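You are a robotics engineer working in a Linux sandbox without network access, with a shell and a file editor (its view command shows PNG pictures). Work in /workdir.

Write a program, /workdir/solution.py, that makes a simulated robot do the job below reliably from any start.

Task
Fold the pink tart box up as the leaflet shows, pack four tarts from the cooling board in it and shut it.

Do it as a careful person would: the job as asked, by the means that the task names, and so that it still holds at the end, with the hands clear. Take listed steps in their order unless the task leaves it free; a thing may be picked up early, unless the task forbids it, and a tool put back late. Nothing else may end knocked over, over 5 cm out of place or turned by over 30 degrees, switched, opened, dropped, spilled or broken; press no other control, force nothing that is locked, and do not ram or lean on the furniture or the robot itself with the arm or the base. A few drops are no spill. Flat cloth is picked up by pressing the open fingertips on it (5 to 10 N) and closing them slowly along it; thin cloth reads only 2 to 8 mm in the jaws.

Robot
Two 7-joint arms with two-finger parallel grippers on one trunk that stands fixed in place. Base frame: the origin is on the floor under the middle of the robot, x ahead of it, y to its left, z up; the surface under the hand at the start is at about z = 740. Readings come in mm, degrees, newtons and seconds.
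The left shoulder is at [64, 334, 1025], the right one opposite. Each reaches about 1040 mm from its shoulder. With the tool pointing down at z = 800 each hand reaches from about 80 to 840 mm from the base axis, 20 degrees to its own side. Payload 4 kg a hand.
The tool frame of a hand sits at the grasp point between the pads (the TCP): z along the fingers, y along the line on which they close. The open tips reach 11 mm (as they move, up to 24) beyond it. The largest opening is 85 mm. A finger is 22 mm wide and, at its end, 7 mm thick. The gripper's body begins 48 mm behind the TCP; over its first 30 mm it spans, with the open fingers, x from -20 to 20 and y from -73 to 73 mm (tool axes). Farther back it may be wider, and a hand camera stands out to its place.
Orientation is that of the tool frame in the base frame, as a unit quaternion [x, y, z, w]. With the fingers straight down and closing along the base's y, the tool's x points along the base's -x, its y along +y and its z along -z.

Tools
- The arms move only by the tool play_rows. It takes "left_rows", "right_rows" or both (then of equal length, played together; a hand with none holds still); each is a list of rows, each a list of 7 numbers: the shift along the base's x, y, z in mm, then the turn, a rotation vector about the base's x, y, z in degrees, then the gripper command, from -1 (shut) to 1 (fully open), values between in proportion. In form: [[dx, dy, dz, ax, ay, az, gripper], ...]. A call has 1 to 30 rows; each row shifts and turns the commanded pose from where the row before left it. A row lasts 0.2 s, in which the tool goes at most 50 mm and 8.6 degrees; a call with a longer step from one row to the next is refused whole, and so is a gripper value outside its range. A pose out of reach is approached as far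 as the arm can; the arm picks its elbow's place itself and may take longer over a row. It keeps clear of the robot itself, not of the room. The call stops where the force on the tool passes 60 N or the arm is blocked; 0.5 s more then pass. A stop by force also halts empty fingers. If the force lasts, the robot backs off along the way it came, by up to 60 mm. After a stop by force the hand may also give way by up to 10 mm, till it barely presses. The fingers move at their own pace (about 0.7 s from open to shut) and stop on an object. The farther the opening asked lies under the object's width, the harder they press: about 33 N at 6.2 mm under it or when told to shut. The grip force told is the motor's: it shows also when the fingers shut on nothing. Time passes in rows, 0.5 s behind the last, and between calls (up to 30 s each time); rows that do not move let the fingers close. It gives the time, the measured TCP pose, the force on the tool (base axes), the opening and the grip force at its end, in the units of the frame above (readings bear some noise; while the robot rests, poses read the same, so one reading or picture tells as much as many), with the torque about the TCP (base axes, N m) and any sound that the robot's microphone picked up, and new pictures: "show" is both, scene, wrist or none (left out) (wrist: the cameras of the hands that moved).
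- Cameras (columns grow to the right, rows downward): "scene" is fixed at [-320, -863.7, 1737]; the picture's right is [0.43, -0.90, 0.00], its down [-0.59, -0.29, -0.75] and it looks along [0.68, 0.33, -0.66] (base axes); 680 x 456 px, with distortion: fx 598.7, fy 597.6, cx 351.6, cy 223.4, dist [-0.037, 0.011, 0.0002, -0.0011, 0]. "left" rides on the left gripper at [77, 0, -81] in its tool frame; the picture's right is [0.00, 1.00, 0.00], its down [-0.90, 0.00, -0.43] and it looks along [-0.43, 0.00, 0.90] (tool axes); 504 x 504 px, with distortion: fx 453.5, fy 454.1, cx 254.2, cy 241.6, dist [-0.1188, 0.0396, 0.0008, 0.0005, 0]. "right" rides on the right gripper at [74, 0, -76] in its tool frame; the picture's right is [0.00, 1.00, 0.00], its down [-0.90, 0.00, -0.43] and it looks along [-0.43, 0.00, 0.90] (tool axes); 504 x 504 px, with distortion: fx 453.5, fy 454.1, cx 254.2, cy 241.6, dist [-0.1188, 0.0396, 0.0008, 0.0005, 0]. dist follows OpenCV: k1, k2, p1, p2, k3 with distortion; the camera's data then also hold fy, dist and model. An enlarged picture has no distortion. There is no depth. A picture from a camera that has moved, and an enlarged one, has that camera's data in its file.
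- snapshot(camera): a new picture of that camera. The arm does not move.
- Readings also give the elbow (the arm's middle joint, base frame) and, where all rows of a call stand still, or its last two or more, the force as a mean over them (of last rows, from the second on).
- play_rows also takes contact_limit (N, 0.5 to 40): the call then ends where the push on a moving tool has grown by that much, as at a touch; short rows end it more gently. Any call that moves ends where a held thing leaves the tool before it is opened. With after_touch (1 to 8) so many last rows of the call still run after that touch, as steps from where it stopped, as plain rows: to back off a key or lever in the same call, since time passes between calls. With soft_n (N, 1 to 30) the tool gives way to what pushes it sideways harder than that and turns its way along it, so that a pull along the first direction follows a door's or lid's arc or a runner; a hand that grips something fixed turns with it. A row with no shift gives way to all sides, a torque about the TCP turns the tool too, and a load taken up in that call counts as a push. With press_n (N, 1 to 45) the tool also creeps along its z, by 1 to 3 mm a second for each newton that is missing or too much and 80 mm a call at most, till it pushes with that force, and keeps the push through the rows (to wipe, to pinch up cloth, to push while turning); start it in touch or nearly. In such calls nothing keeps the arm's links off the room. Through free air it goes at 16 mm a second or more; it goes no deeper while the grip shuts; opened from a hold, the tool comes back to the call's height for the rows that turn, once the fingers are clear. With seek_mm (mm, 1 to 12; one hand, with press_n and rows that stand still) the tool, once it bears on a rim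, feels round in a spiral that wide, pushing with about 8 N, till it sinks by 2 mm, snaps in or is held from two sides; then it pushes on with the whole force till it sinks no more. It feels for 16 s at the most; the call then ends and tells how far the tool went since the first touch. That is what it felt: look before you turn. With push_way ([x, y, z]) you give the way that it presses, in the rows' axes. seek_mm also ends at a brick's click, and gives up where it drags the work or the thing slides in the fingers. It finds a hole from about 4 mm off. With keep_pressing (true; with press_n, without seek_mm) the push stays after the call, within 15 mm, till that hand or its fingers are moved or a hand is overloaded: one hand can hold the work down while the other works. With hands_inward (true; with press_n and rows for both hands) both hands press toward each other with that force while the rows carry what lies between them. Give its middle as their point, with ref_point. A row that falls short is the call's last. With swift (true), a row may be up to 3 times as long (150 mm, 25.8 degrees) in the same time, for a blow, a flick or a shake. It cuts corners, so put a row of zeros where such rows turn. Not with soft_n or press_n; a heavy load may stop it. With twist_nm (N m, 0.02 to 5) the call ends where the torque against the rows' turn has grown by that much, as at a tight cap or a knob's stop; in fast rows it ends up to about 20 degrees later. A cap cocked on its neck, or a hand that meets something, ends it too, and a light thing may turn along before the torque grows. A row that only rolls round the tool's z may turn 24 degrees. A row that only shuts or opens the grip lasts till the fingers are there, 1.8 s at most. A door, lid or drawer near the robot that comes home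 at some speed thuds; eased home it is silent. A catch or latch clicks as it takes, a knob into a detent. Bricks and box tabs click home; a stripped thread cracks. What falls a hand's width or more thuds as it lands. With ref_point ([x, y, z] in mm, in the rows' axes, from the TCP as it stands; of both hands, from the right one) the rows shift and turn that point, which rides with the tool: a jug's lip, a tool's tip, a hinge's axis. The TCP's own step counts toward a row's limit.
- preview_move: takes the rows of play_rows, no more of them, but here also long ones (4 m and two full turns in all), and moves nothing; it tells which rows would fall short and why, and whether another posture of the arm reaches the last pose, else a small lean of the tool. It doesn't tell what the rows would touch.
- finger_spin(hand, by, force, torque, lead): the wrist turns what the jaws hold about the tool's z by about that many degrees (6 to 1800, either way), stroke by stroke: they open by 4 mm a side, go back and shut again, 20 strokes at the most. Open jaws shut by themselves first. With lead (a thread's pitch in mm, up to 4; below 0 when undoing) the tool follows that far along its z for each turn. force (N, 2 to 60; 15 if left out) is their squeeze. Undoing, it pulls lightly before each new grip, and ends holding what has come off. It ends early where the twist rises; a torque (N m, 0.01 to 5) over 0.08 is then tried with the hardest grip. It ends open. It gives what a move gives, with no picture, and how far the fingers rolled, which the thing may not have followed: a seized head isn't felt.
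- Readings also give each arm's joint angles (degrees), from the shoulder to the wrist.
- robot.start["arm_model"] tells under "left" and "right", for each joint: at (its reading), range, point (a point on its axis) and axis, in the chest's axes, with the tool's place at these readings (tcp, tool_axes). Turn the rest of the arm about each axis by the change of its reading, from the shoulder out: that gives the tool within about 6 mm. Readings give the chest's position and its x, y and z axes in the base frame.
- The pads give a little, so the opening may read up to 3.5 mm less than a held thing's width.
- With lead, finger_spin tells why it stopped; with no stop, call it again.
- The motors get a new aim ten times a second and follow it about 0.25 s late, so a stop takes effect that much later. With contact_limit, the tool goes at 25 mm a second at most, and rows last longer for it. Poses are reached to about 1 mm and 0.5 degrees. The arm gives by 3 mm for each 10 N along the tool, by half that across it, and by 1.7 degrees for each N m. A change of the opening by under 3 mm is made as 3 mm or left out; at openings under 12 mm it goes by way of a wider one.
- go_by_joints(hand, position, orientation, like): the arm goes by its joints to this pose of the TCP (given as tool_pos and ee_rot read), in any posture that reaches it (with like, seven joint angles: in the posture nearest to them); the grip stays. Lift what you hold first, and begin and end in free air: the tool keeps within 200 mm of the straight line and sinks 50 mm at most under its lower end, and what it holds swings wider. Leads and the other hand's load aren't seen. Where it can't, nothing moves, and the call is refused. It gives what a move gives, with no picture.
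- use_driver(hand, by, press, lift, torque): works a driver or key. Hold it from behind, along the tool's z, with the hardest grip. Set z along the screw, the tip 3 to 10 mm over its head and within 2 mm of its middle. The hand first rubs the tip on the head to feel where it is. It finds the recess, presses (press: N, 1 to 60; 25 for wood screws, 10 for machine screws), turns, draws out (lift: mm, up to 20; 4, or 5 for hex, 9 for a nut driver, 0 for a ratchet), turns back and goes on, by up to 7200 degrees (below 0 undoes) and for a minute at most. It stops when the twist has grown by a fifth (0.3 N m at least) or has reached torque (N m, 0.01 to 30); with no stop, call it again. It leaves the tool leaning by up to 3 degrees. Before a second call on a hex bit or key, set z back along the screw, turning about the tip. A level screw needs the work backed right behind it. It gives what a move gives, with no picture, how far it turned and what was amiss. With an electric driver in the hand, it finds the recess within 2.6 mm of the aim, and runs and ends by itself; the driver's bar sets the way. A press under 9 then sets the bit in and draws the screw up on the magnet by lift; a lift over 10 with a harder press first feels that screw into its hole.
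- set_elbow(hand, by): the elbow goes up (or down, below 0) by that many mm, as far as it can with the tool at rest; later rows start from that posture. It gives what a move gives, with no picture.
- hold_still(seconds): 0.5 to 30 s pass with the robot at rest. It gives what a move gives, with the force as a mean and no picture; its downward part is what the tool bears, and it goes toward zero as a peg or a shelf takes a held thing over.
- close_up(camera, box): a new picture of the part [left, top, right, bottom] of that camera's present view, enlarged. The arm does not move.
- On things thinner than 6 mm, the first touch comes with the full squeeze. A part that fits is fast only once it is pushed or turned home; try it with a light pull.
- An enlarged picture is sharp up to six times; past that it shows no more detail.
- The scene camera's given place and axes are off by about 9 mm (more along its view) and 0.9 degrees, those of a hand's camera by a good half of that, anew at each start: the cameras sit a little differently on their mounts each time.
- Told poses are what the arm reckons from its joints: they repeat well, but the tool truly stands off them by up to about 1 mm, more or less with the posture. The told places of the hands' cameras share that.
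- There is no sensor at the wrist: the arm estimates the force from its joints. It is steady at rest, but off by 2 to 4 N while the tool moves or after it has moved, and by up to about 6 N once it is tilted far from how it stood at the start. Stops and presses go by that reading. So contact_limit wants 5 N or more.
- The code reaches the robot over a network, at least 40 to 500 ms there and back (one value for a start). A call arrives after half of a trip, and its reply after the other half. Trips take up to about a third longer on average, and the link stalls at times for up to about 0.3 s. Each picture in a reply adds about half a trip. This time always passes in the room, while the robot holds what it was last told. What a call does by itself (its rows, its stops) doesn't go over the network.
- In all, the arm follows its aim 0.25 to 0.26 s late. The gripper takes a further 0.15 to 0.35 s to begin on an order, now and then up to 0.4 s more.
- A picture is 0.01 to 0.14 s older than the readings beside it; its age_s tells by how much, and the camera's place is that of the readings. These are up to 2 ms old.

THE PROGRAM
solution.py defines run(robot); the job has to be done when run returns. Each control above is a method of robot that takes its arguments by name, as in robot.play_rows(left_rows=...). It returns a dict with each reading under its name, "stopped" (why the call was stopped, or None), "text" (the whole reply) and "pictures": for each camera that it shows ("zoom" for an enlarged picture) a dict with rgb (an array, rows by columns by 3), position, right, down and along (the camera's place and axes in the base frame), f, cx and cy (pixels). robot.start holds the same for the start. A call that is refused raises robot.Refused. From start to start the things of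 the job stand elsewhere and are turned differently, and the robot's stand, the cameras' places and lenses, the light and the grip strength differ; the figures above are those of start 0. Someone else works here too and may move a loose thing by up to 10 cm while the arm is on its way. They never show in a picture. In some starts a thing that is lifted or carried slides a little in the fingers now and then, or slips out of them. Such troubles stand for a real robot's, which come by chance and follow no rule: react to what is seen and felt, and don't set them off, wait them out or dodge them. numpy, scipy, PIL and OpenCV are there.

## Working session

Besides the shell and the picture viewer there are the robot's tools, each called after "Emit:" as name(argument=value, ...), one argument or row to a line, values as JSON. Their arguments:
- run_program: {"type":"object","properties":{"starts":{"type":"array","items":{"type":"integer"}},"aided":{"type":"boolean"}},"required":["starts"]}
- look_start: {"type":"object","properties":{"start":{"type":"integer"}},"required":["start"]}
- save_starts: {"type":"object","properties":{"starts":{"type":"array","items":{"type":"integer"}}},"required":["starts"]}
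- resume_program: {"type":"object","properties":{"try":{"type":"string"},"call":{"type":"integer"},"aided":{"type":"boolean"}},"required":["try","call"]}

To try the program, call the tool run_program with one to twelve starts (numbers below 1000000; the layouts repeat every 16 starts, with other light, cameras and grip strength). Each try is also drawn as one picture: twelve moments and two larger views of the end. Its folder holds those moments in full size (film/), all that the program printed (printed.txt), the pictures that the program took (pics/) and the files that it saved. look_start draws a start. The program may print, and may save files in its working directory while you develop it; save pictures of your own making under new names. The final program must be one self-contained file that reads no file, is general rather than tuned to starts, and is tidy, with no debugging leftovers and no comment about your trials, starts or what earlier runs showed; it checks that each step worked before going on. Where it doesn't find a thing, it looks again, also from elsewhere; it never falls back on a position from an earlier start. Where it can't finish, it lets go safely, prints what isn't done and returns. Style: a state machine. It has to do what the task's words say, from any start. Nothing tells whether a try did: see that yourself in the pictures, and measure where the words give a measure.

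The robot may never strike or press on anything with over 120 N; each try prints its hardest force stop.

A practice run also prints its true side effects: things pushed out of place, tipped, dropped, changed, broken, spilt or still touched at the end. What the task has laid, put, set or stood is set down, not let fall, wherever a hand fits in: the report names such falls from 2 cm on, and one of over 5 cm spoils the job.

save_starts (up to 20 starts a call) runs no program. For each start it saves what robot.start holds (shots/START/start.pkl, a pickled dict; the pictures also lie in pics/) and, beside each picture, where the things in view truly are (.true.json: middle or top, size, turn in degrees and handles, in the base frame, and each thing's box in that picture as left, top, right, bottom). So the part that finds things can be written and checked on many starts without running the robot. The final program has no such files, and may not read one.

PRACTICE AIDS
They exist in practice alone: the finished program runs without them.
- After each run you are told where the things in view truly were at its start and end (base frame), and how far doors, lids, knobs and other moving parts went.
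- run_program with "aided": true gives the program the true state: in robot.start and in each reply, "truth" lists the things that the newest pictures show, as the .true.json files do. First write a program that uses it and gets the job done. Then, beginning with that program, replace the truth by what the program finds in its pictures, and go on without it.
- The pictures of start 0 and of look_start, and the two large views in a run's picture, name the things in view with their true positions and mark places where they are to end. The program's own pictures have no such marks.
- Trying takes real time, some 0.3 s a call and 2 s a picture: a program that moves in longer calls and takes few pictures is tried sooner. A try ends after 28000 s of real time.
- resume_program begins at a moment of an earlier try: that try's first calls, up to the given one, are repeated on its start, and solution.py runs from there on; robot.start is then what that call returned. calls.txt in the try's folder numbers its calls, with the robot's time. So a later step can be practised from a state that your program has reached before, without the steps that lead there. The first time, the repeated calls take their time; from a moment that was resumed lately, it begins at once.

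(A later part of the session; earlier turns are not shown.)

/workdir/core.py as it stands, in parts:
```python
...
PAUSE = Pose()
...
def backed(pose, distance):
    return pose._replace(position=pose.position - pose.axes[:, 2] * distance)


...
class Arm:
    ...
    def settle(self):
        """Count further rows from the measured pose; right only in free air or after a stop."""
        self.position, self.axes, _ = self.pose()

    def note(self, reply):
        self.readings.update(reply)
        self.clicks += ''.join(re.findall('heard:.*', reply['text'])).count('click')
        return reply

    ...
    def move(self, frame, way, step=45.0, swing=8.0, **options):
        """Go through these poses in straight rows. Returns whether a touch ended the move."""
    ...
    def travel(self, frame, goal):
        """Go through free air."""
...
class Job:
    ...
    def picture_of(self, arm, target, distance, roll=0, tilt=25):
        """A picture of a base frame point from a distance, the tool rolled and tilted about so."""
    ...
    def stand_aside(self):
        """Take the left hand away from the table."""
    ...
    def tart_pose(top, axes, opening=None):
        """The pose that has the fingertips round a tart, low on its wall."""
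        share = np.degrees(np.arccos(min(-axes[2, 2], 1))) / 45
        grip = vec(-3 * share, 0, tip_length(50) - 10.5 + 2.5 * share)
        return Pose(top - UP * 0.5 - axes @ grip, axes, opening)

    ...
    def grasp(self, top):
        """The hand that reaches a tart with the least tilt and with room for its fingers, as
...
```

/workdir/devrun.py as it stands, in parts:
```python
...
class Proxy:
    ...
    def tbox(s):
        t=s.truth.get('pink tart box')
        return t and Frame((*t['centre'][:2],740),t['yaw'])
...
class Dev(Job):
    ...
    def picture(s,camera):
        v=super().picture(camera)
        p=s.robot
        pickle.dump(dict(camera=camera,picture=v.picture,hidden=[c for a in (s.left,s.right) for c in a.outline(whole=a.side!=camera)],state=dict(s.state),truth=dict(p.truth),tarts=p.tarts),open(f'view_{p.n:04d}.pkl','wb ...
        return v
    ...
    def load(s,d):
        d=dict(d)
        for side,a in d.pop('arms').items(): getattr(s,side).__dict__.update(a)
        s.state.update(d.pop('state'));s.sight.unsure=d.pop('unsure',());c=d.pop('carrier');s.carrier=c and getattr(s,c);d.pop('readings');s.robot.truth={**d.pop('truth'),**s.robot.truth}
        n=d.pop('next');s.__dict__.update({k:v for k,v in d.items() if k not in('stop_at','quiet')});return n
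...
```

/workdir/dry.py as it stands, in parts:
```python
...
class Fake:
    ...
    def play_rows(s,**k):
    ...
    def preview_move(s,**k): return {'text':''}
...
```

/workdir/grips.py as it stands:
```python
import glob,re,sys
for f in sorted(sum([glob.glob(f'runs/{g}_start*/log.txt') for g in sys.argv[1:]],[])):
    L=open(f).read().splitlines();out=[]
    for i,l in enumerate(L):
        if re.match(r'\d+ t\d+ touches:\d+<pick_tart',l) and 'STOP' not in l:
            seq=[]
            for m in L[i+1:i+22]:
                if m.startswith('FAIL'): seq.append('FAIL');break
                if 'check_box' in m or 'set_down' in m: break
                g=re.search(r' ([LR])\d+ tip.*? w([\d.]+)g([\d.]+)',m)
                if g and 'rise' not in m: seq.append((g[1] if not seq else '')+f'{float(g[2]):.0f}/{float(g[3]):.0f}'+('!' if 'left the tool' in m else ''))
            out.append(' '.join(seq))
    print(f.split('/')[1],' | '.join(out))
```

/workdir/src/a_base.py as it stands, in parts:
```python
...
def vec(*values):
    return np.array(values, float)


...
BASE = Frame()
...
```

View /workdir/seq_088_start225.png

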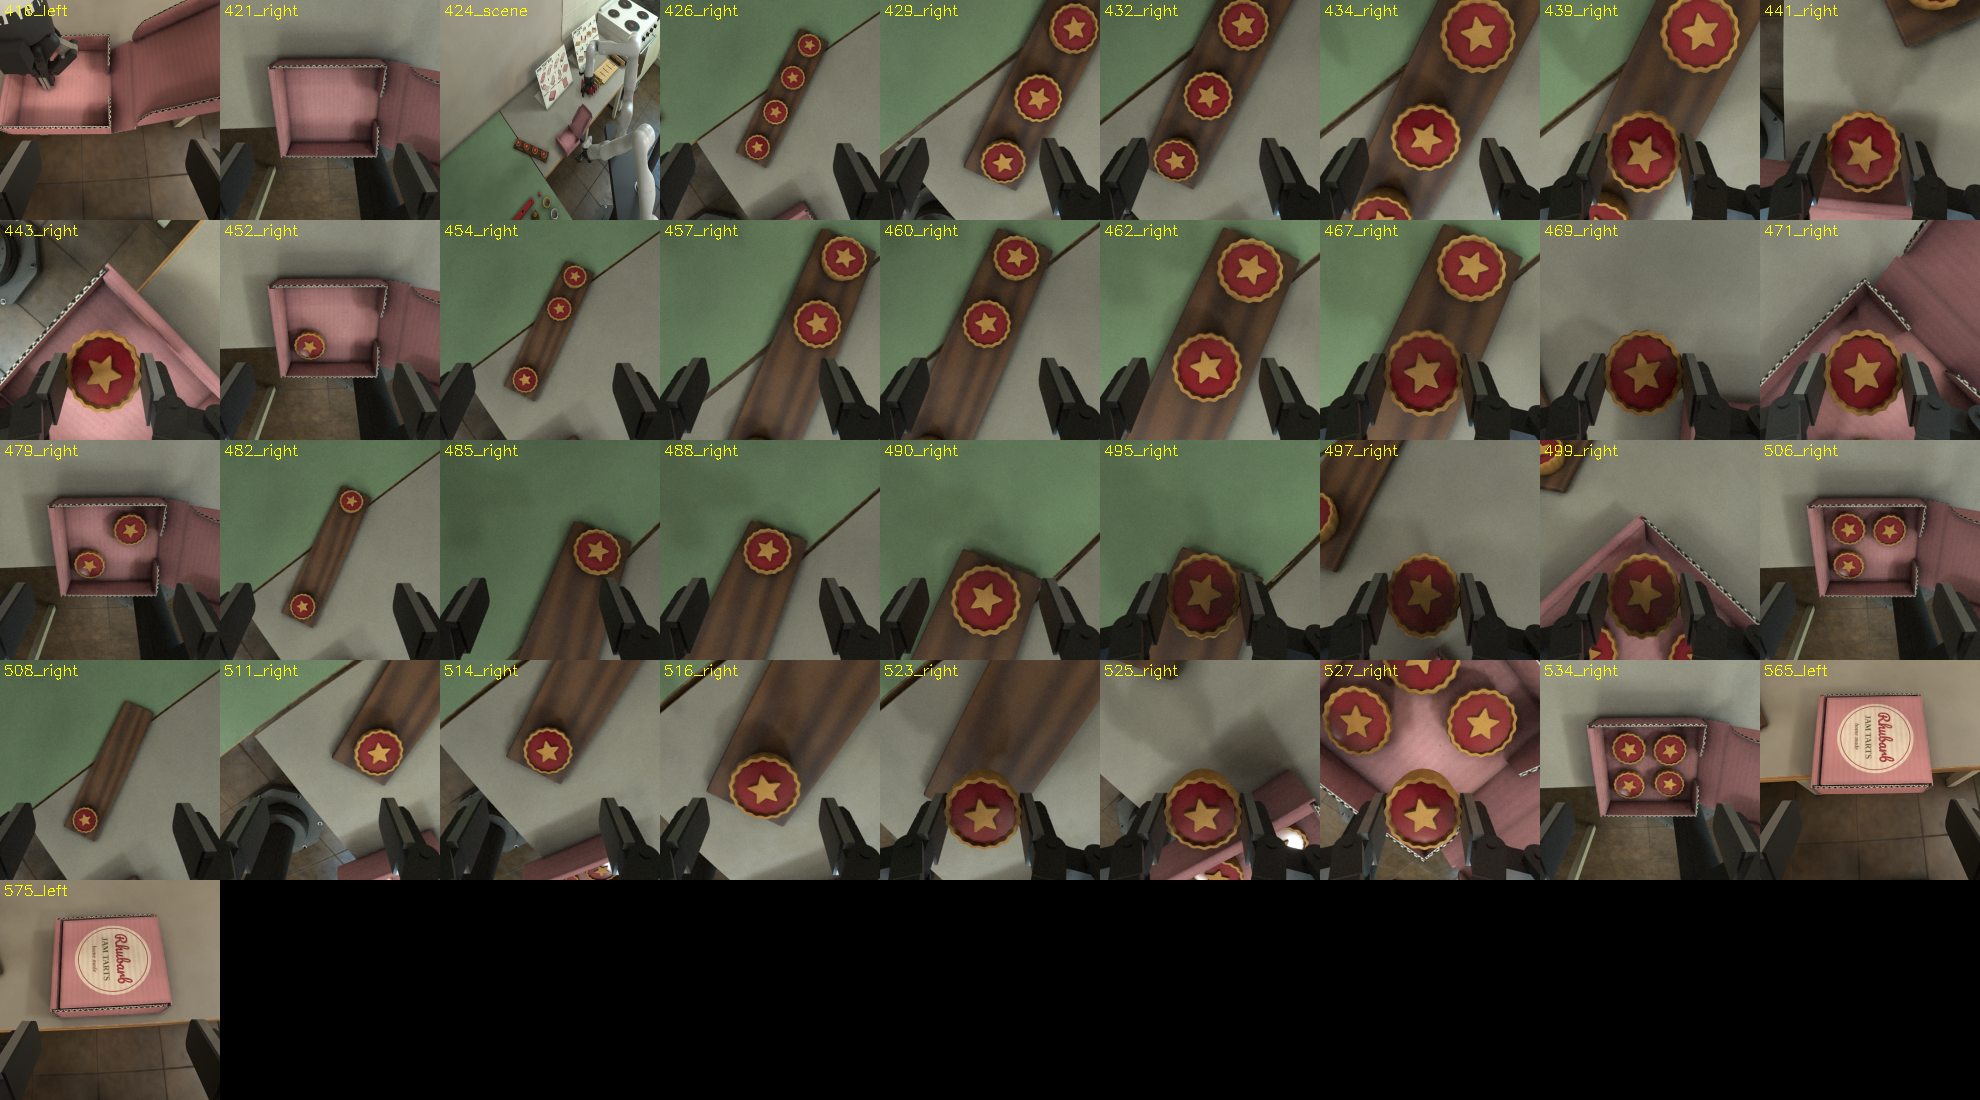

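View /workdir/ends_088.png

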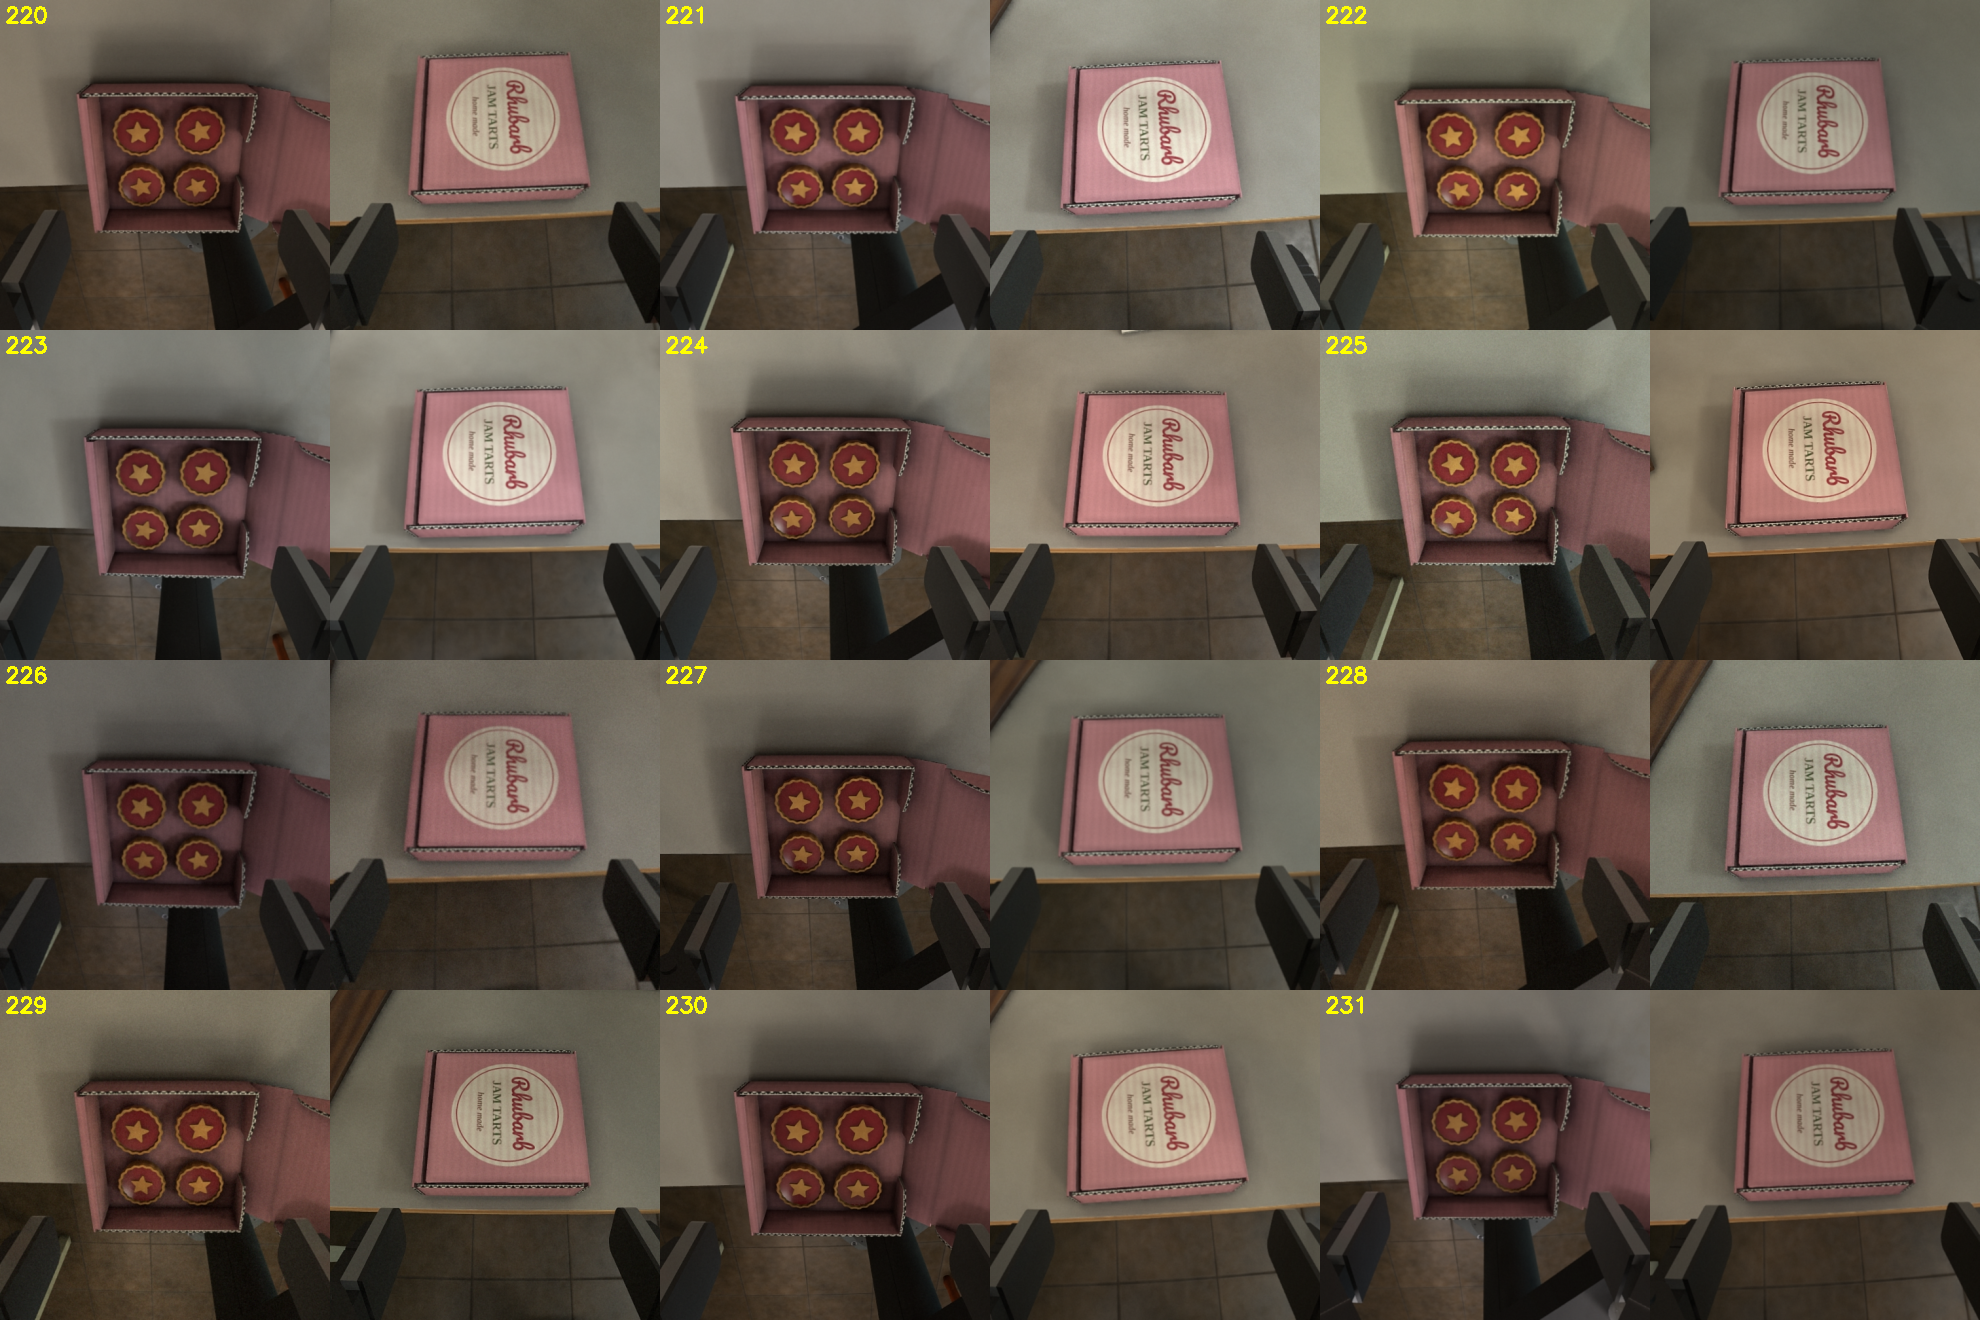

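```bash
cd /workdir && awk '$1>=385 && $1<=492' runs/088_start225/calls.txt | awk '{printf "%s %s %s | ", $1,$2,substr($4,1,4)}'; echo; python grips.py 084 086 | cut -c1-330; python - <<'EOF'
import pickle,glob
d=pickle.load(open(sorted(glob.glob('/workdir/runs/086_start81/view_04*.pkl'))[-3],'rb'));print(d['tarts'][:1])
EOF
```

```text
385 655.7 play | 386 655.8 snap | 387 657.6 play | 388 659.6 play | 389 660.9 hold | 390 662.2 play | 391 662.3 snap | 392 665.2 play | 393 665.2 snap | 394 667.7 play | 395 667.8 snap | 396 669.4 play | 397 671.0 play | 398 672.6 play | 399 674.1 play | 400 674.2 prev | 401 675.8 set_ | 402 680.2 play | 403 680.2 snap | 404 683.2 play | 405 683.3 snap | 406 684.4 prev | 407 686.4 play | 408 686.4 snap | 409 686.6 prev | 410 687.8 play | 411 687.9 snap | 412 689.1 play | 413 689.2 snap | 414 691.1 play | 415 693.8 play | 416 695.1 hold | 417 696.5 play | 418 696.5 snap | 419 699.8 play | 420 699.9 snap | 421 702.7 play | 422 702.8 snap | 423 704.4 play | 424 706.0 play | 425 707.6 play | 426 709.1 play | 427 709.2 prev | 428 711.3 set_ | 429 713.5 play | 430 713.5 snap | 431 716.4 play | 432 716.5 snap | 433 717.5 prev | 434 719.6 play | 435 719.7 snap | 436 719.9 prev | 437 721.2 play | 438 721.3 snap | 439 722.6 play | 440 722.7 snap | 441 724.5 play | 442 726.9 play | 443 728.2 hold | 444 729.6 play | 445 729.7 snap | 446 733.7 play | 447 733.8 snap | 448 736.1 play | 449 736.2 snap | 450 737.8 play | 451 739.4 play | 452 741.0 play | 453 742.5 play | 454 742.6 prev | 455 745.3 play | 456 745.4 snap | 457 748.2 play | 458 748.3 snap | 459 749.1 prev | 460 751.1 play | 461 751.1 snap | 462 751.3 prev | 463 752.5 play | 464 752.6 snap | 465 753.8 play | 466 753.9 snap | 467 755.8 play | 468 758.3 play | 469 759.6 hold | 470 761.4 play |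 471 762.9 play | 472 763.0 snap | 473 765.2 play | 474 765.3 snap | 475 768.0 play | 476 768.1 snap | 477 769.7 play | 478 771.3 play | 479 772.8 play | 480 774.4 play | 481 774.5 prev | 482 776.5 play | 483 776.5 snap | 484 779.0 play | 485 779.1 prev | 486 781.4 play | 487 783.6 play | 488 785.2 play | 489 786.3 play | 490 789.7 play | 491 792.3 play | 492 794.2 play | 
084_start64 R48/2 48/1 48/2 48/2 48/1 | R48/2 48/1 48/2 48/2 48/1 | R48/1 48/2 48/2 48/2 48/1 | R48/2 48/2 48/1 48/1 48/2
084_start66 L49/2 48/1 48/1 48/1 48/1 | L48/2 48/1 48/1 48/1 48/1 | L48/2 48/2 48/1 48/2 48/1 | L48/2 48/1 48/2 48/1 48/1
084_start67 R48/2! 48/2 48/1 48/1 48/1 | R48/0! 48/1 48/1 48/1 48/1 | R56/1! 48/1 48/2 48/1 48/1 | R47/2 47/2 47/2 47/2 47/1
084_start68 R48/0! 48/1 48/1 48/1 48/1 | R47/2 47/2 47/2 47/2 47/1 | R49/3! 48/1 48/1 48/2 48/2 | R57/0! 48/2 48/1 48/1 48/1
084_start70 R49/1 48/1 48/1 48/1 48/1 | R48/2 48/1 48/1 48/1 48/2 | R48/2 48/1 48/1 48/1 48/1 | R48/1 48/1 48/1 48/1 48/1
084_start71 
084_start73 R48/2 48/2 48/2 48/2 48/2 | R48/1! 48/1 48/1 48/1 48/1 | R48/2 48/2 48/2 48/2 48/2 | R49/1! 49/1 49/1 49/2 49/1
084_start75 R48/2 48/1 48/2 48/1 48/2 | R48/2 48/2 48/2 48/1 48/2 | R48/2 48/1 48/1 48/1 48/1 | R48/2 48/1 48/1 48/1 48/2
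084_start76 R46/3 46/2 46/2 46/3 46/3 | R48/0! 48/0 48/1 48/0 48/1 | R48/1! 48/1 48/1 48/1 48/1 | R48/1 47/0 58/0 FAIL | R46/2 46/2 46/1 46/2 46/2
084_start77 R48/2 48/2 48/2 48/2 48/1 | R47/2 47/1 47/1 47/2 47/1 | R51/9! 44/4 44/5 44/4 44/4 44/5 | R48/0! 48/2 48/1 48/1 48/1
084_start78 R48/2 48/1 48/1 48/1 48/2 | R48/2 48/2 48/2 48/1 48/2 | R48/1 48/1 48/1 48/1 48/2 | R48/2 48/2 48/1 48/2 48/1
084_start79 L46/3 46/2 46/2 46/2 46/3 | L46/3 46/2 46/2 46/2 46/3 | L46/3 46/2 46/3 46/2 46/2 | L48/0! 48/1 48/1 48/1 48/1
086_start103 R47/2 46/2 46/1 46/2 46/2 | R48/1! 48/1 48/1 48/1 48/1 | R46/4! 48/1 48/2 48/2 48/2 | R47/3 46/2 46/2 46/2 46/2
086_start80 R47/2 47/1 47/2 47/2 47/2 | R48/2 48/2 48/1 48/2 48/2 | R48/2 48/1 48/2 48/2 48/1 | R48/2 48/2 48/1 48/2 48/1
086_start81 R48/1! 48/1 48/1 48/1 48/1 | R47/2 47/2 47/2 47/2 47/2 | R48/3! 48/1 48/1 48/2 48/1 | R53/2! 45/4 45/4 45/3 45/3 45/4
086_start82 L48/2 48/2 48/1 48/1 48/1 | L48/1 48/2 48/1 48/1 48/1 | L48/1 48/1 48/1 48/2 48/1 | L48/2 48/2 48/2 48/2 48/2
086_start83 R48/1 85/0 48/1 48/1 48/1 48/1 | R48/2! 48/2 48/1 48/1 48/1 | R48/2 48/2 48/1 48/1 48/2 48/1 | R48/1 48/1 48/1 48/1 48/1
086_start84 R48/2 48/1 48/2 48/1 48/1 | R48/1! 48/1 48/1 48/1 48/1 | R48/1! 48/2 48/2 48/1 48/1 | R48/2 48/1 48/1 48/1 48/2
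086_start85 R47/2 47/2 47/2 47/2 47/2 | R47/3 47/2 47/2 47/2 47/2 | R47/2 47/2 47/2 47/2 47/2 | R46/2 46/2 46/2 46/2 46/2
086_start87 R49/2 48/1 48/1 48/0 48/1 | R48/2 48/2 48/1 48/1 48/1 | R48/1 48/2 48/1 48/2 48/2 | R48/2 48/2 48/2 48/1 48/2
086_start88 R46/3 46/3 46/2 46/2 46/2 | R46/2 46/2 46/2 46/2 46/2 | R48/2! 48/1 48/1 48/1 48/1 | R46/2 46/3 46/2 46/2 46/3
086_start90 R52/2! 47/1 47/1 47/2 47/1 | R50/5! 48/1 48/2 48/1 48/1 | R47/2 47/2 47/2 47/1 47/1 | R47/2 47/1 47/2 47/2 47/2
086_start91 R50/3! 48/2 48/1 48/2 48/2 | R47/2 47/1 47/2 47/1 47/2 | R49/3! 48/2 48/2 48/2 48/1 | R48/1! 48/1 48/1 48/1 48/2
086_start93 R48/2 48/2 48/1 48/1 48/2 48/2 | R48/2 48/1 48/1 48/1 48/1 | R48/1 48/1 48/1 48/1 48/1 | R48/2 48/1 48/2 48/1 48/1
[{'name': 'tart', 'centre': [541.0, -253.0, 752.0], 'size': [53.0, 53.0, 18.0], 'yaw': -134.0, 'tilt': 0, 'foot_top_z': [743.0, 761.0]}]
```

```bash
cd /workdir; for r in 076 077 078 079; do ls -d runs/${r}_start* | tr '\n' ' '; done; echo; cat runs/077_start*/solution.py 2>/dev/null | head -70
```

```text
runs/076_start39 runs/077_start37 runs/077_start43 runs/078_start37 runs/079_start32 runs/079_start35 runs/079_start37 runs/079_start38 runs/079_start43 runs/079_start44 
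import sys;sys.path.insert(0,'/workdir')
from devrun import *
def run(robot):
    p=Proxy(robot);j=Dev(p);p.job=j
    j.stand_aside();j.picture('scene');T=p.tbox();j.state.update(x=T.origin[0],y=T.origin[1],yaw=T.yaw)
    j.picture_of(j.right,np.mean([t['centre'] for t in p.tarts],0),450)
    j.tarts=[vec(*t['centre'][:2],766.5) for t in p.tarts];arm=j.right
    def rd(): return f"{arm.read('width'):.1f}/{arm.read('finger_force'):.0f}"
    def mv(way):
        rows=[[0]*6+[w/42.6-1] for w in way];r=arm.note(p.play_rows(right_rows=rows));arm.opening=way[-1]
        return rd()+('!' if r['stopped'] else '')
    procs=[[[45.5]*3],[[55],[52],[48.8],[45.5]*3],[[55,52,48.8,45.5,45.5,45.5]],[[55],[45.5]]]
    for top,proc in zip(j.tarts,procs):
        _,a,axes=j.grasp(top)
        pose=j.tart_pose(top,axes,70);arm.travel(BASE,backed(pose,70));arm.move(BASE,[pose,PAUSE],step=10)
        print(proc);out=[]
        for k in range(12):
            s=' '.join(mv(w) for w in proc[:]);s=' '.join(s.split()[-2:]);arm.wait(0.5);s+='>'+rd();out.append(s);mv([70,70])
        print(' | '.join(out))
        arm.settle();arm.move(BASE,[backed(pose,70)])
import sys;sys.path.insert(0,'/workdir')
from devrun import *
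def run(robot):
    p=Proxy(robot);j=Dev(p);p.job=j
    j.stand_aside();j.picture('scene');T=p.tbox();j.state.update(x=T.origin[0],y=T.origin[1],yaw=T.yaw)
    j.picture_of(j.right,np.mean([t['centre'] for t in p.tarts],0),450)
    j.tarts=[vec(*t['centre'][:2],766.5) for t in p.tarts];arm=j.right
    def rd(): return f"{arm.read('width'):.1f}/{arm.read('finger_force'):.0f}"
    def mv(way):
        rows=[[0]*6+[w/42.6-1] for w in way];r=arm.note(p.play_rows(right_rows=rows));arm.opening=way[-1]
        return rd()+('!' if r['stopped'] else '')
    procs=[[[45.5]*3],[[55],[52],[48.8],[45.5]*3],[[55,52,48.8,45.5,45.5,45.5]],[[55],[45.5]]]
    for top,proc in zip(j.tarts,procs):
        _,a,axes=j.grasp(top)
        pose=j.tart_pose(top,axes,70);arm.travel(BASE,backed(pose,70));arm.move(BASE,[pose,PAUSE],step=10)
        print(proc);out=[]
        for k in range(12):
            s=' '.join(mv(w) for w in proc[:]);s=' '.join(s.split()[-2:]);arm.wait(0.5);s+='>'+rd();out.append(s);mv([70,70])
        print(' | '.join(out))
        arm.settle();arm.move(BASE,[backed(pose,70)])
```

```bash
cd /workdir && cat runs/077_start37/printed.txt | cut -c1-520; echo; cat runs/077_start43/printed.txt | cut -c1-520; echo; tail -n +9 runs/078_start37/solution.py; cat runs/078_start37/printed.txt | cut -c1-700; cat runs/079_start32/solution.py | tail -22; cat runs/079_start3[25]/printed.txt | cut -c1-500
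```

```text
Traceback (most recent call last):
  File "solution.py", line 15, in run
    pose=j.tart_pose(top,axes,70);arm.travel(BASE,backed(pose,70));arm.move(BASE,[pose,PAUSE],step=10)
                                                                   ~~~~~~~~^^^^^^^^^^^^^^^^^^^^^^^^^^^
  File "/workdir/core.py", line 702, in move
    reply = self.note(self.robot.play_rows(**rows, **options))
                      ~~~~~~~~~~~~~~~~~~~~^^^^^^^^^^^^^^^^^^^
  File "/workdir/devrun.py", line 32, in call
    if name=='play_rows' and len(k)==1 and names[0].split(':')[0] in SPLIT and len(next(iter(k.values())))>4:
                                           ~~~~~^^^
IndexError: list index out of range

Traceback (most recent call last):
  File "solution.py", line 15, in run
    pose=j.tart_pose(top,axes,70);arm.travel(BASE,backed(pose,70));arm.move(BASE,[pose,PAUSE],step=10)
                                                                   ~~~~~~~~^^^^^^^^^^^^^^^^^^^^^^^^^^^
  File "/workdir/core.py", line 702, in move
    reply = self.note(self.robot.play_rows(**rows, **options))
                      ~~~~~~~~~~~~~~~~~~~~^^^^^^^^^^^^^^^^^^^
  File "/workdir/devrun.py", line 32, in call
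    if name=='play_rows' and len(k)==1 and names[0].split(':')[0] in SPLIT and len(next(iter(k.values())))>4:
                                           ~~~~~^^^
IndexError: list index out of range

    def mv(way):
        rows=[[0]*6+[w/42.6-1] for w in way];r=arm.note(p.play_rows(right_rows=rows));arm.opening=way[-1]
        return rd()+('!' if r['stopped'] else '')
    procs=[[[45.5]*3],[[55],[52],[48.8],[45.5]*3],[[55,52,48.8,45.5,45.5,45.5]],[[55],[45.5]]]
    for top,proc in zip(j.tarts,procs):
        _,a,axes=j.grasp(top)
        pose=j.tart_pose(top,axes,70);arm.travel(BASE,backed(pose,70));arm.move(BASE,[pose,PAUSE],step=10)
        print(proc);out=[]
        for k in range(12):
            s=' '.join(mv(w) for w in proc[:]);s=' '.join(s.split()[-2:]);arm.wait(0.5);s+='>'+rd();out.append(s);mv([70,70])
        print(' | '.join(out))
        arm.settle();arm.move(BASE,[backed(pose,70)])
[[45.5, 45.5, 45.5]]
46.3/3>46.3/3 | 45.2/4>45.2/4 | 46.1/1!>46.1/2 | 45.6/2>45.6/2 | 46.1/0!>46.1/1 | 45.2/1>45.2/2 | 46.3/1!>46.3/1 | 45.2/2>45.2/2 | 46.1/1!>46.1/1 | 46.1/1!>46.1/1 | 45.2/1>45.2/1 | 45.2/1>45.2/2
[[55], [52], [48.8], [45.5, 45.5, 45.5]]
50.4/0! 47.2/0!>55.6/2 | 48.4/0 46.1/1!>46.1/1 | 48.9/0 44.0/2>44.0/3 | 48.4/0 46.1/0!>46.1/1 | 48.9/0 44.0/3>44.0/2 | 49.1/0 45.2/2>45.2/2 | 48.9/0 46.1/0!>46.1/1 | 48.9/1 44.0/2>44.0/2 | 48.4/0 44.4/2>44.4/2 | 48.9/0 47.2/1!>43.5/2 | 49.1/0 55.6/0!>46.8/0 | 48.9/0 46.1/0!>46.1/1
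[[55, 52, 48.8, 45.5, 45.5, 45.5]]
45.6/4>45.6/4 | 45.6/3>45.6/3 | 45.6/3>45.6/4 | 45.2/4>45.2/3 | 47.2/1!>46.1/0 | 45.2/2>45.2/2 | 45.2/1>45.2/2 | 44.8/2>44.8/2 | 44.8/1!>44.8/1 | 45.2/1>45.2/3 | 45.2/1>45.2/1 | 45.2/2>45.2/1
[[55], [45.5]]
54.7/0 46.1/1!>46.1/1 | 54.7/0 45.2/2>44.8/1 | 55.6/0 45.2/2>45.2/1 | 54.7/0 45.2/2>45.2/2 | 54.7/0 41.2/22>46.1/1 | 54.7/0 44.8/2>44.8/1 | 55.6/0 45.2/2>44.8/2 | 54.7/0 44.8/2>44.8/1 | 55.2/0 46.1/1>46.1/2 | 55.6/0 46.1/0!>46.1/0 | 54.7/0 44.8/2>44.8/2 | 55.6/0 45.2/2>44.8/2
import sys;sys.path.insert(0,'/workdir')
from devrun import *
PROCS={'45.5':[45.5]*3,'48':[48]*3,'49.3':[49.3]*3,'r47.5':[58,54,51,47.5,47.5,47.5]}
def run(robot):
    p=Proxy(robot);j=Dev(p);p.job=j
    j.stand_aside();j.picture('scene');T=p.tbox();j.state.update(x=T.origin[0],y=T.origin[1],yaw=T.yaw)
    j.picture_of(j.right,np.mean([t['centre'] for t in p.tarts],0),450)
    j.tarts=[vec(*t['centre'][:2],766.5) for t in p.tarts];arm=j.right
    def rd(): return f"{arm.read('width'):.1f}/{arm.read('finger_force'):.1f}"
    def mv(way):
        rows=[[0]*6+[w/42.6-1] for w in way];r=arm.note(p.play_rows(right_rows=rows));arm.opening=way[-1]
        return rd()+('!' if r['stopped'] else '')
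    f=open('res.txt','w')
    for top,(name,proc) in zip(j.tarts,PROCS.items()):
        _,a,axes=j.grasp(top)
        if a is not arm: continue
        pose=j.tart_pose(top,axes,70);arm.travel(BASE,backed(pose,70));arm.move(BASE,[pose,PAUSE],step=10)
        out=[]
        for k in range(10):
            out.append(mv(proc));mv([70,70])
        print(name,'w0',arm.read('width'),' '.join(out),file=f,flush=True)
        arm.settle();arm.move(BASE,[backed(pose,70)])
Traceback (most recent call last):
  File "solution.py", line 2, in <module>
    from devrun import *
  File "/workdir/devrun.py", line 3, in <module>
    import dv
  File "/workdir/dv.py", line 5, in <module>
    np.set_printoptions(precision=2,suppress=True,linewidth=180)
    ^^
NameError: name 'np' is not defined
```

```bash
cd /workdir && for f in runs/079_start*/res.txt; do echo $f; cat $f; done; grep -h "grip_tart" -B1 -A2 runs/084_start77/log.txt | cut -c1-120 | sed -n 11,16p
```

```text
runs/079_start32/res.txt
45.5 w0 70.5 46.8/2.4 46.5/2.6 40.8/11.6 46.5/1.5 45.9/2.1 46.5/2.0 46.5/1.1 46.5/1.5 45.9/1.7 46.8/2.0
48 w0 69.9 48.3/1.0 48.9/1.4 48.3/1.5 48.3/0.9 48.9/1.7 48.3/1.4 49.2/1.6 48.3/1.8 48.3/0.8 48.3/1.3
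49.3 w0 69.6 49.5/0.6 50.1/1.0 50.1/0.1! 50.1/0.5! 49.2/0.5 49.5/1.1 50.1/0.5 49.2/0.9! 49.5/0.5 49.5/0.3
r47.5 w0 70.5 48.3/1.3 47.7/2.2 48.0/1.4 48.0/1.5 48.0/1.5 48.0/1.4 48.0/1.3 48.0/1.7 48.0/1.8 48.0/2.0
runs/079_start37/res.txt
45.5 w0 70.0 47.2/3.4! 46.3/0.7! 45.2/2.0 45.2/1.9 46.1/0.8! 46.3/0.4! 44.8/1.9 46.1/1.2! 45.2/1.5 45.2/1.7
48 w0 70.4 48.4/1.6 48.9/1.0! 47.6/1.1 47.6/0.9 47.6/1.8 47.2/1.9 47.6/1.6 48.4/0.7! 48.4/0.4! 47.6/1.4
49.3 w0 69.6 48.4/1.4 49.6/0.5 48.4/1.9 49.6/0.8 48.4/1.6 48.4/1.8 49.6/0.7 49.6/0.9 49.1/1.0 49.1/1.2
r47.5 w0 69.6 48.0/0.7! 47.2/1.4 47.2/1.5 46.8/1.6 48.0/0.4! 46.8/1.7 47.2/1.1 46.8/2.3 47.2/1.0 47.2/1.3
runs/079_start38/res.txt
45.5 w0 69.9 46.8/2.5 46.8/2.8 46.8/2.6 46.8/2.6 46.8/2.5 46.8/2.4 46.8/2.1 46.3/2.8 46.8/3.0 46.8/2.5
48 w0 70.5 48.9/1.4 48.9/1.7 48.9/1.3 48.9/1.0! 48.4/1.5 48.9/1.2 48.4/1.7 48.4/0.9 48.4/1.3 48.9/1.0!
49.3 w0 69.7 49.9/1.0 49.9/0.9 49.9/0.6! 49.9/0.9! 49.7/1.2 49.9/0.9 49.7/1.1 49.9/1.2 49.9/0.9 49.9/0.6
r47.5 w0 69.9 48.1/1.4 48.1/1.4 48.1/1.4 48.1/1.4 48.1/1.5 48.1/0.9 48.1/1.1 48.1/1.5 48.1/1.2 48.1/1.3
runs/079_start43/res.txt
45.5 w0 70.4 46.8/2.2 46.8/3.0 46.8/2.7 46.8/2.9 46.8/2.7 46.8/2.7 46.8/2.2 46.8/2.4 46.8/2.7 46.8/2.6
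48 w0 70.4 48.4/1.4 48.8/6.9 48.4/2.0 49.2/1.7 48.8/1.1 48.8/0.8 42.8/8.5 48.8/1.6 48.8/1.4 48.4/0.7!
49.3 w0 70.0 49.6/1.1 59.2/0.0! 49.6/0.4 52.8/0.0! 50.0/0.5! 49.6/1.0 49.6/0.4! 50.0/0.7 49.6/0.7! 50.0/1.0
r47.5 w0 70.4 48.4/1.8 48.8/1.5 47.6/2.1 48.0/2.3 48.0/1.8 48.0/1.7 48.4/1.6 48.0/2.1 48.0/1.5 48.0/1.3
runs/079_start44/res.txt
45.5 w0 70.4 46.7/2.6 47.1/2.5 46.7/2.6 47.1/2.2 47.1/3.1 47.1/2.7 47.1/3.2 47.1/2.7 46.7/3.4 46.7/2.1
48 w0 69.9 48.3/1.8 48.8/1.3 48.3/1.6 49.2/1.4 48.8/1.7 54.5/1.3! 48.8/1.5 48.3/0.9! 48.3/0.5! 46.5/17.4
49.3 w0 69.7 49.9/1.0! 49.9/1.1 49.7/0.4 49.7/0.3 49.9/1.0 49.7/1.2 49.9/1.1 49.9/1.7 58.9/0.1! 49.9/0.9
r47.5 w0 69.9 48.3/1.4 48.3/1.6 48.3/1.6 48.3/1.8 48.1/0.7 48.1/1.5 48.3/1.9 48.1/1.2 48.1/1.5 48.1/1.6
434 t813 check_load:1496<pick_tart:1743 snap right | box[-0.1, -0.4] -0.2 FW89 WT82 IW97 BW41 FL62 LS90 LBE92 LFE90 LW97
--
458 t847 touches:724<pick_tart:1738 R1 tip[-285.2, -219.5, 20.4] F[-0.2, 0.2, 2.5] w69.6g0.0 j7=2/71/3/35/-3/58/2,el420 
459 t850 grip_tart:1487<pick_tart:1740 R6 tip[-285.9, -220.1, 16.9] F[-1.6, -0.2, 0.2] w51.1g9.0 j7=2/71/3/35/-3/58/1,el
460 t851 wait:648<grip_tart:1488<pick_tart:1740 | box[-0.0, -0.5] -0.1 FW89 WT82 IW97 BW41 FL62 LS90 LBE92 LFE90 LW97 RS
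461 t852 grip_tart:1490<pick_tart:1740 R3 tip[-286.0, -220.1, 16.3] F[-0.9, 0.4, 0.5] w44.4g3.9 j7=2/71/3/35/-3/58/1,el4
```

```bash
cd /workdir && cp solution.py good_088.py && cat > gx.py <<'EOF'
import sys;sys.path.insert(0,'/workdir')
from devrun import *
class G:
    def __init__(s,robot):
        s.robot=robot;p=s.p=Proxy(robot);j=s.j=Dev(p);p.job=j
        j.stand_aside();j.picture('scene');T=p.tbox();j.state.update(x=T.origin[0],y=T.origin[1],yaw=T.yaw)
        j.picture_of(j.right,np.mean([t['centre'] for t in p.tarts],0),450)
        j.tarts=[vec(*t['centre'][:2],766.5) for t in p.tarts];s.arm=j.right;s.f=open('res.txt','w');s.sg=1
    def out(s,*a): print(*a,file=s.f,flush=True)
    def tarts(s,opening=70):
        j,arm=s.j,s.arm
        for top in j.tarts:
            _,a,axes=j.grasp(top)
            if a is not arm: continue
            s.pose=pose=j.tart_pose(top,axes,opening);arm.travel(BASE,backed(pose,70));arm.move(BASE,[pose,PAUSE],step=10)
            yield top
            s.mv([70,70]);arm.settle();arm.move(BASE,[backed(pose,70)])
    def mv(s,way,wiggle=0,**k):
        rows=[]
        for w in way: s.sg=-s.sg;rows.append([0,0,wiggle*s.sg,0,0,0,w/42.6-1])
        s.t0=s.arm.readings['clock'];r=s.arm.note(s.robot.play_rows(right_rows=rows,**k));s.arm.opening=way[-1];s.r=r
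        return s.rd(r)
    def rd(s,r): return f"{r['clock']-s.t0:.2f}:{r['right_width']:.1f}/{r['right_finger_force']:.0f}"+('!' if r.get('stopped') else '')
    def poll(s,T):
        out=[];last=None
        while True:
            r=s.robot.preview_move(right_rows=[[0,0,0,0,0,0,s.arm.opening/42.6-1]]) if s.cheap else s.robot.snapshot(camera='right')
            if 'right_width' not in r: s.out('keys',list(r));s.cheap=False;continue
            s.arm.readings.update(r);now=(r['right_width'],r['right_finger_force'])
            if last is None or abs(now[0]-last[0])>.5 or abs(now[1]-last[1])>2: out.append(s.rd(r));last=now
            if r['clock']-s.t0>T: return ' '.join(out)
    cheap=True
EOF
cat > solution.py <<'EOF'
import sys;sys.path.insert(0,'/workdir')
from gx import *
def run(robot):
    g=G(robot)
    for k in range(2):
        g.mv([85,85]);g.out('air',g.mv([47.5],.4),g.poll(1.8))
    g.out('steps',*[g.mv([w]) for w in (70,58,54,51,47.5,46.5,45.5)])
    for n,top in enumerate(g.tarts()):
        if n==2: break
        for k in range(5):
            if n==0: g.mv([85,85])
            else: g.mv([70,70]);g.mv([58,54,51])
            g.out('tart',n,g.mv([47.5],.4),g.poll(2.2))
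EOF
```

```text
(no output)
```

Emit:
run_program(
  starts=[225],
  aided=true,
)

```text
start 225: the program did not end by itself; ended at 7901 s after 66182 calls; force stops 0; side effects: none; picture: runs/089_start225/film.png
truly, at the start (base frame, mm): pink tart box middle [614.0, -383.0, 741.0], turned 117.0 degrees; tart middle [832.0, -213.0, 759.0], turned 148.0 degrees; pink tart box inside top [612.0, -384.0, 743.0], turned 117.0 degrees; tart middle [912.0, -236.0, 759.0], turned 111.0 degrees; tart middle [752.0, -190.0, 759.0], turned -175.0 degrees; tart middle [992.0, -259.0, 759.0], turned 74.0 degrees; pink tart box back wall middle [522.0, -430.0, 741.0], turned to -0.0 degrees (shut 90.0, open 0.0); pink tart box right back ear middle [478.0, -343.0, 741.0], turned to 0.0 degrees (shut 90.0, open 0.0); pink tart box lid middle [435.0, -476.0, 741.0], turned to 0.0 degrees (shut 90.0, open 0.0); pink tart box right lid wing middle [392.0, -398.0, 741.0], turned to 0.0 degrees (shut 90.0, open 0.0); pink tart box right side middle [569.0, -296.0, 741.0], turned to 0.0 degrees (shut 90.0, open 0.0); pink tart box left back ear middle [568.0, -517.0, 741.0], turned to 0.0 degrees (shut 90.0, open 0.0); pink tart box left lid wing middle [474.0, -555.0, 741.0], turned to 0.0 degrees (shut 90.0, open 0.0); pink tart box lid flap middle [352.0, -519.0, 741.0], turned to 0.0 degrees (shut 90.0, open 0.0); juice cup middle [647.0, 180.0, 758.0], turned -45.0 degrees; pink tart box left side middle [659.0, -470.0, 741.0], turned to 0.0 degrees (shut 90.0, open 0.0)
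truly, at the end (base frame, mm): pink tart box middle [614.0, -383.0, 741.0], turned 117.0 degrees; tart middle [832.0, -213.0, 759.0], turned 148.0 degrees; pink tart box inside top [612.0, -384.0, 743.0], turned 117.0 degrees; tart middle [912.0, -236.0, 759.0], turned 111.0 degrees; tart middle [752.0, -190.0, 759.0], turned -175.0 degrees; tart middle [992.0, -259.0, 759.0], turned 74.0 degrees; cooling board middle [871.0, -224.0, 745.0], turned 74.0 degrees; pink tart box inner wall middle [750.0, -313.0, 741.0], turned to 0.0 degrees (shut 90.0, open 0.0); pink tart box wall top middle [728.0, -324.0, 741.0], turned to 0.0 degrees (shut 90.0, open 0.0); pink tart box right front ear middle [662.0, -247.0, 741.0], turned to -0.0 degrees (shut 90.0, open 0.0); pink tart box front wall middle [706.0, -335.0, 741.0], turned to -0.0 degrees (shut 90.0, open 0.0); pink tart box left front ear middle [753.0, -421.0, 741.0], turned to -0.0 degrees (shut 90.0, open 0.0); pink tart box right side middle [569.0, -296.0, 741.0], turned to 0.0 degrees (shut 90.0, open 0.0); pink tart box left side middle [659.0, -470.0, 741.0], turned to 0.0 degrees (shut 90.0, open 0.0)
truly, parts that move: pink tart box back wall turns from 90 (shut) to 0 (open) degrees: -0 at the start, -0 to -0 on the way, -0 at the end; pink tart box right back ear turns from 90 (shut) to 0 (open) degrees: 0 at the start, 0 to 0 on the way, 0 at the end; pink tart box lid turns from 90 (shut) to 0 (open) degrees: 0 at the start, 0 to 0 on the way, 0 at the end; pink tart box right lid wing turns from 90 (shut) to 0 (open) degrees: 0 at the start, 0 to 0 on the way, 0 at the end; pink tart box right side turns from 90 (shut) to 0 (open) degrees: 0 at the start, 0 to 0 on the way, 0 at the end; pink tart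 box left back ear turns from 90 (shut) to 0 (open) degrees: 0 at the start, 0 to 0 on the way, 0 at the end; pink tart box left lid wing turns from 90 (shut) to 0 (open) degrees: 0 at the start, 0 to 0 on the way, 0 at the end; pink tart box lid flap turns from 90 (shut) to 0 (open) degrees: 0 at the start, 0 to 0 on the way, 0 at the end
```

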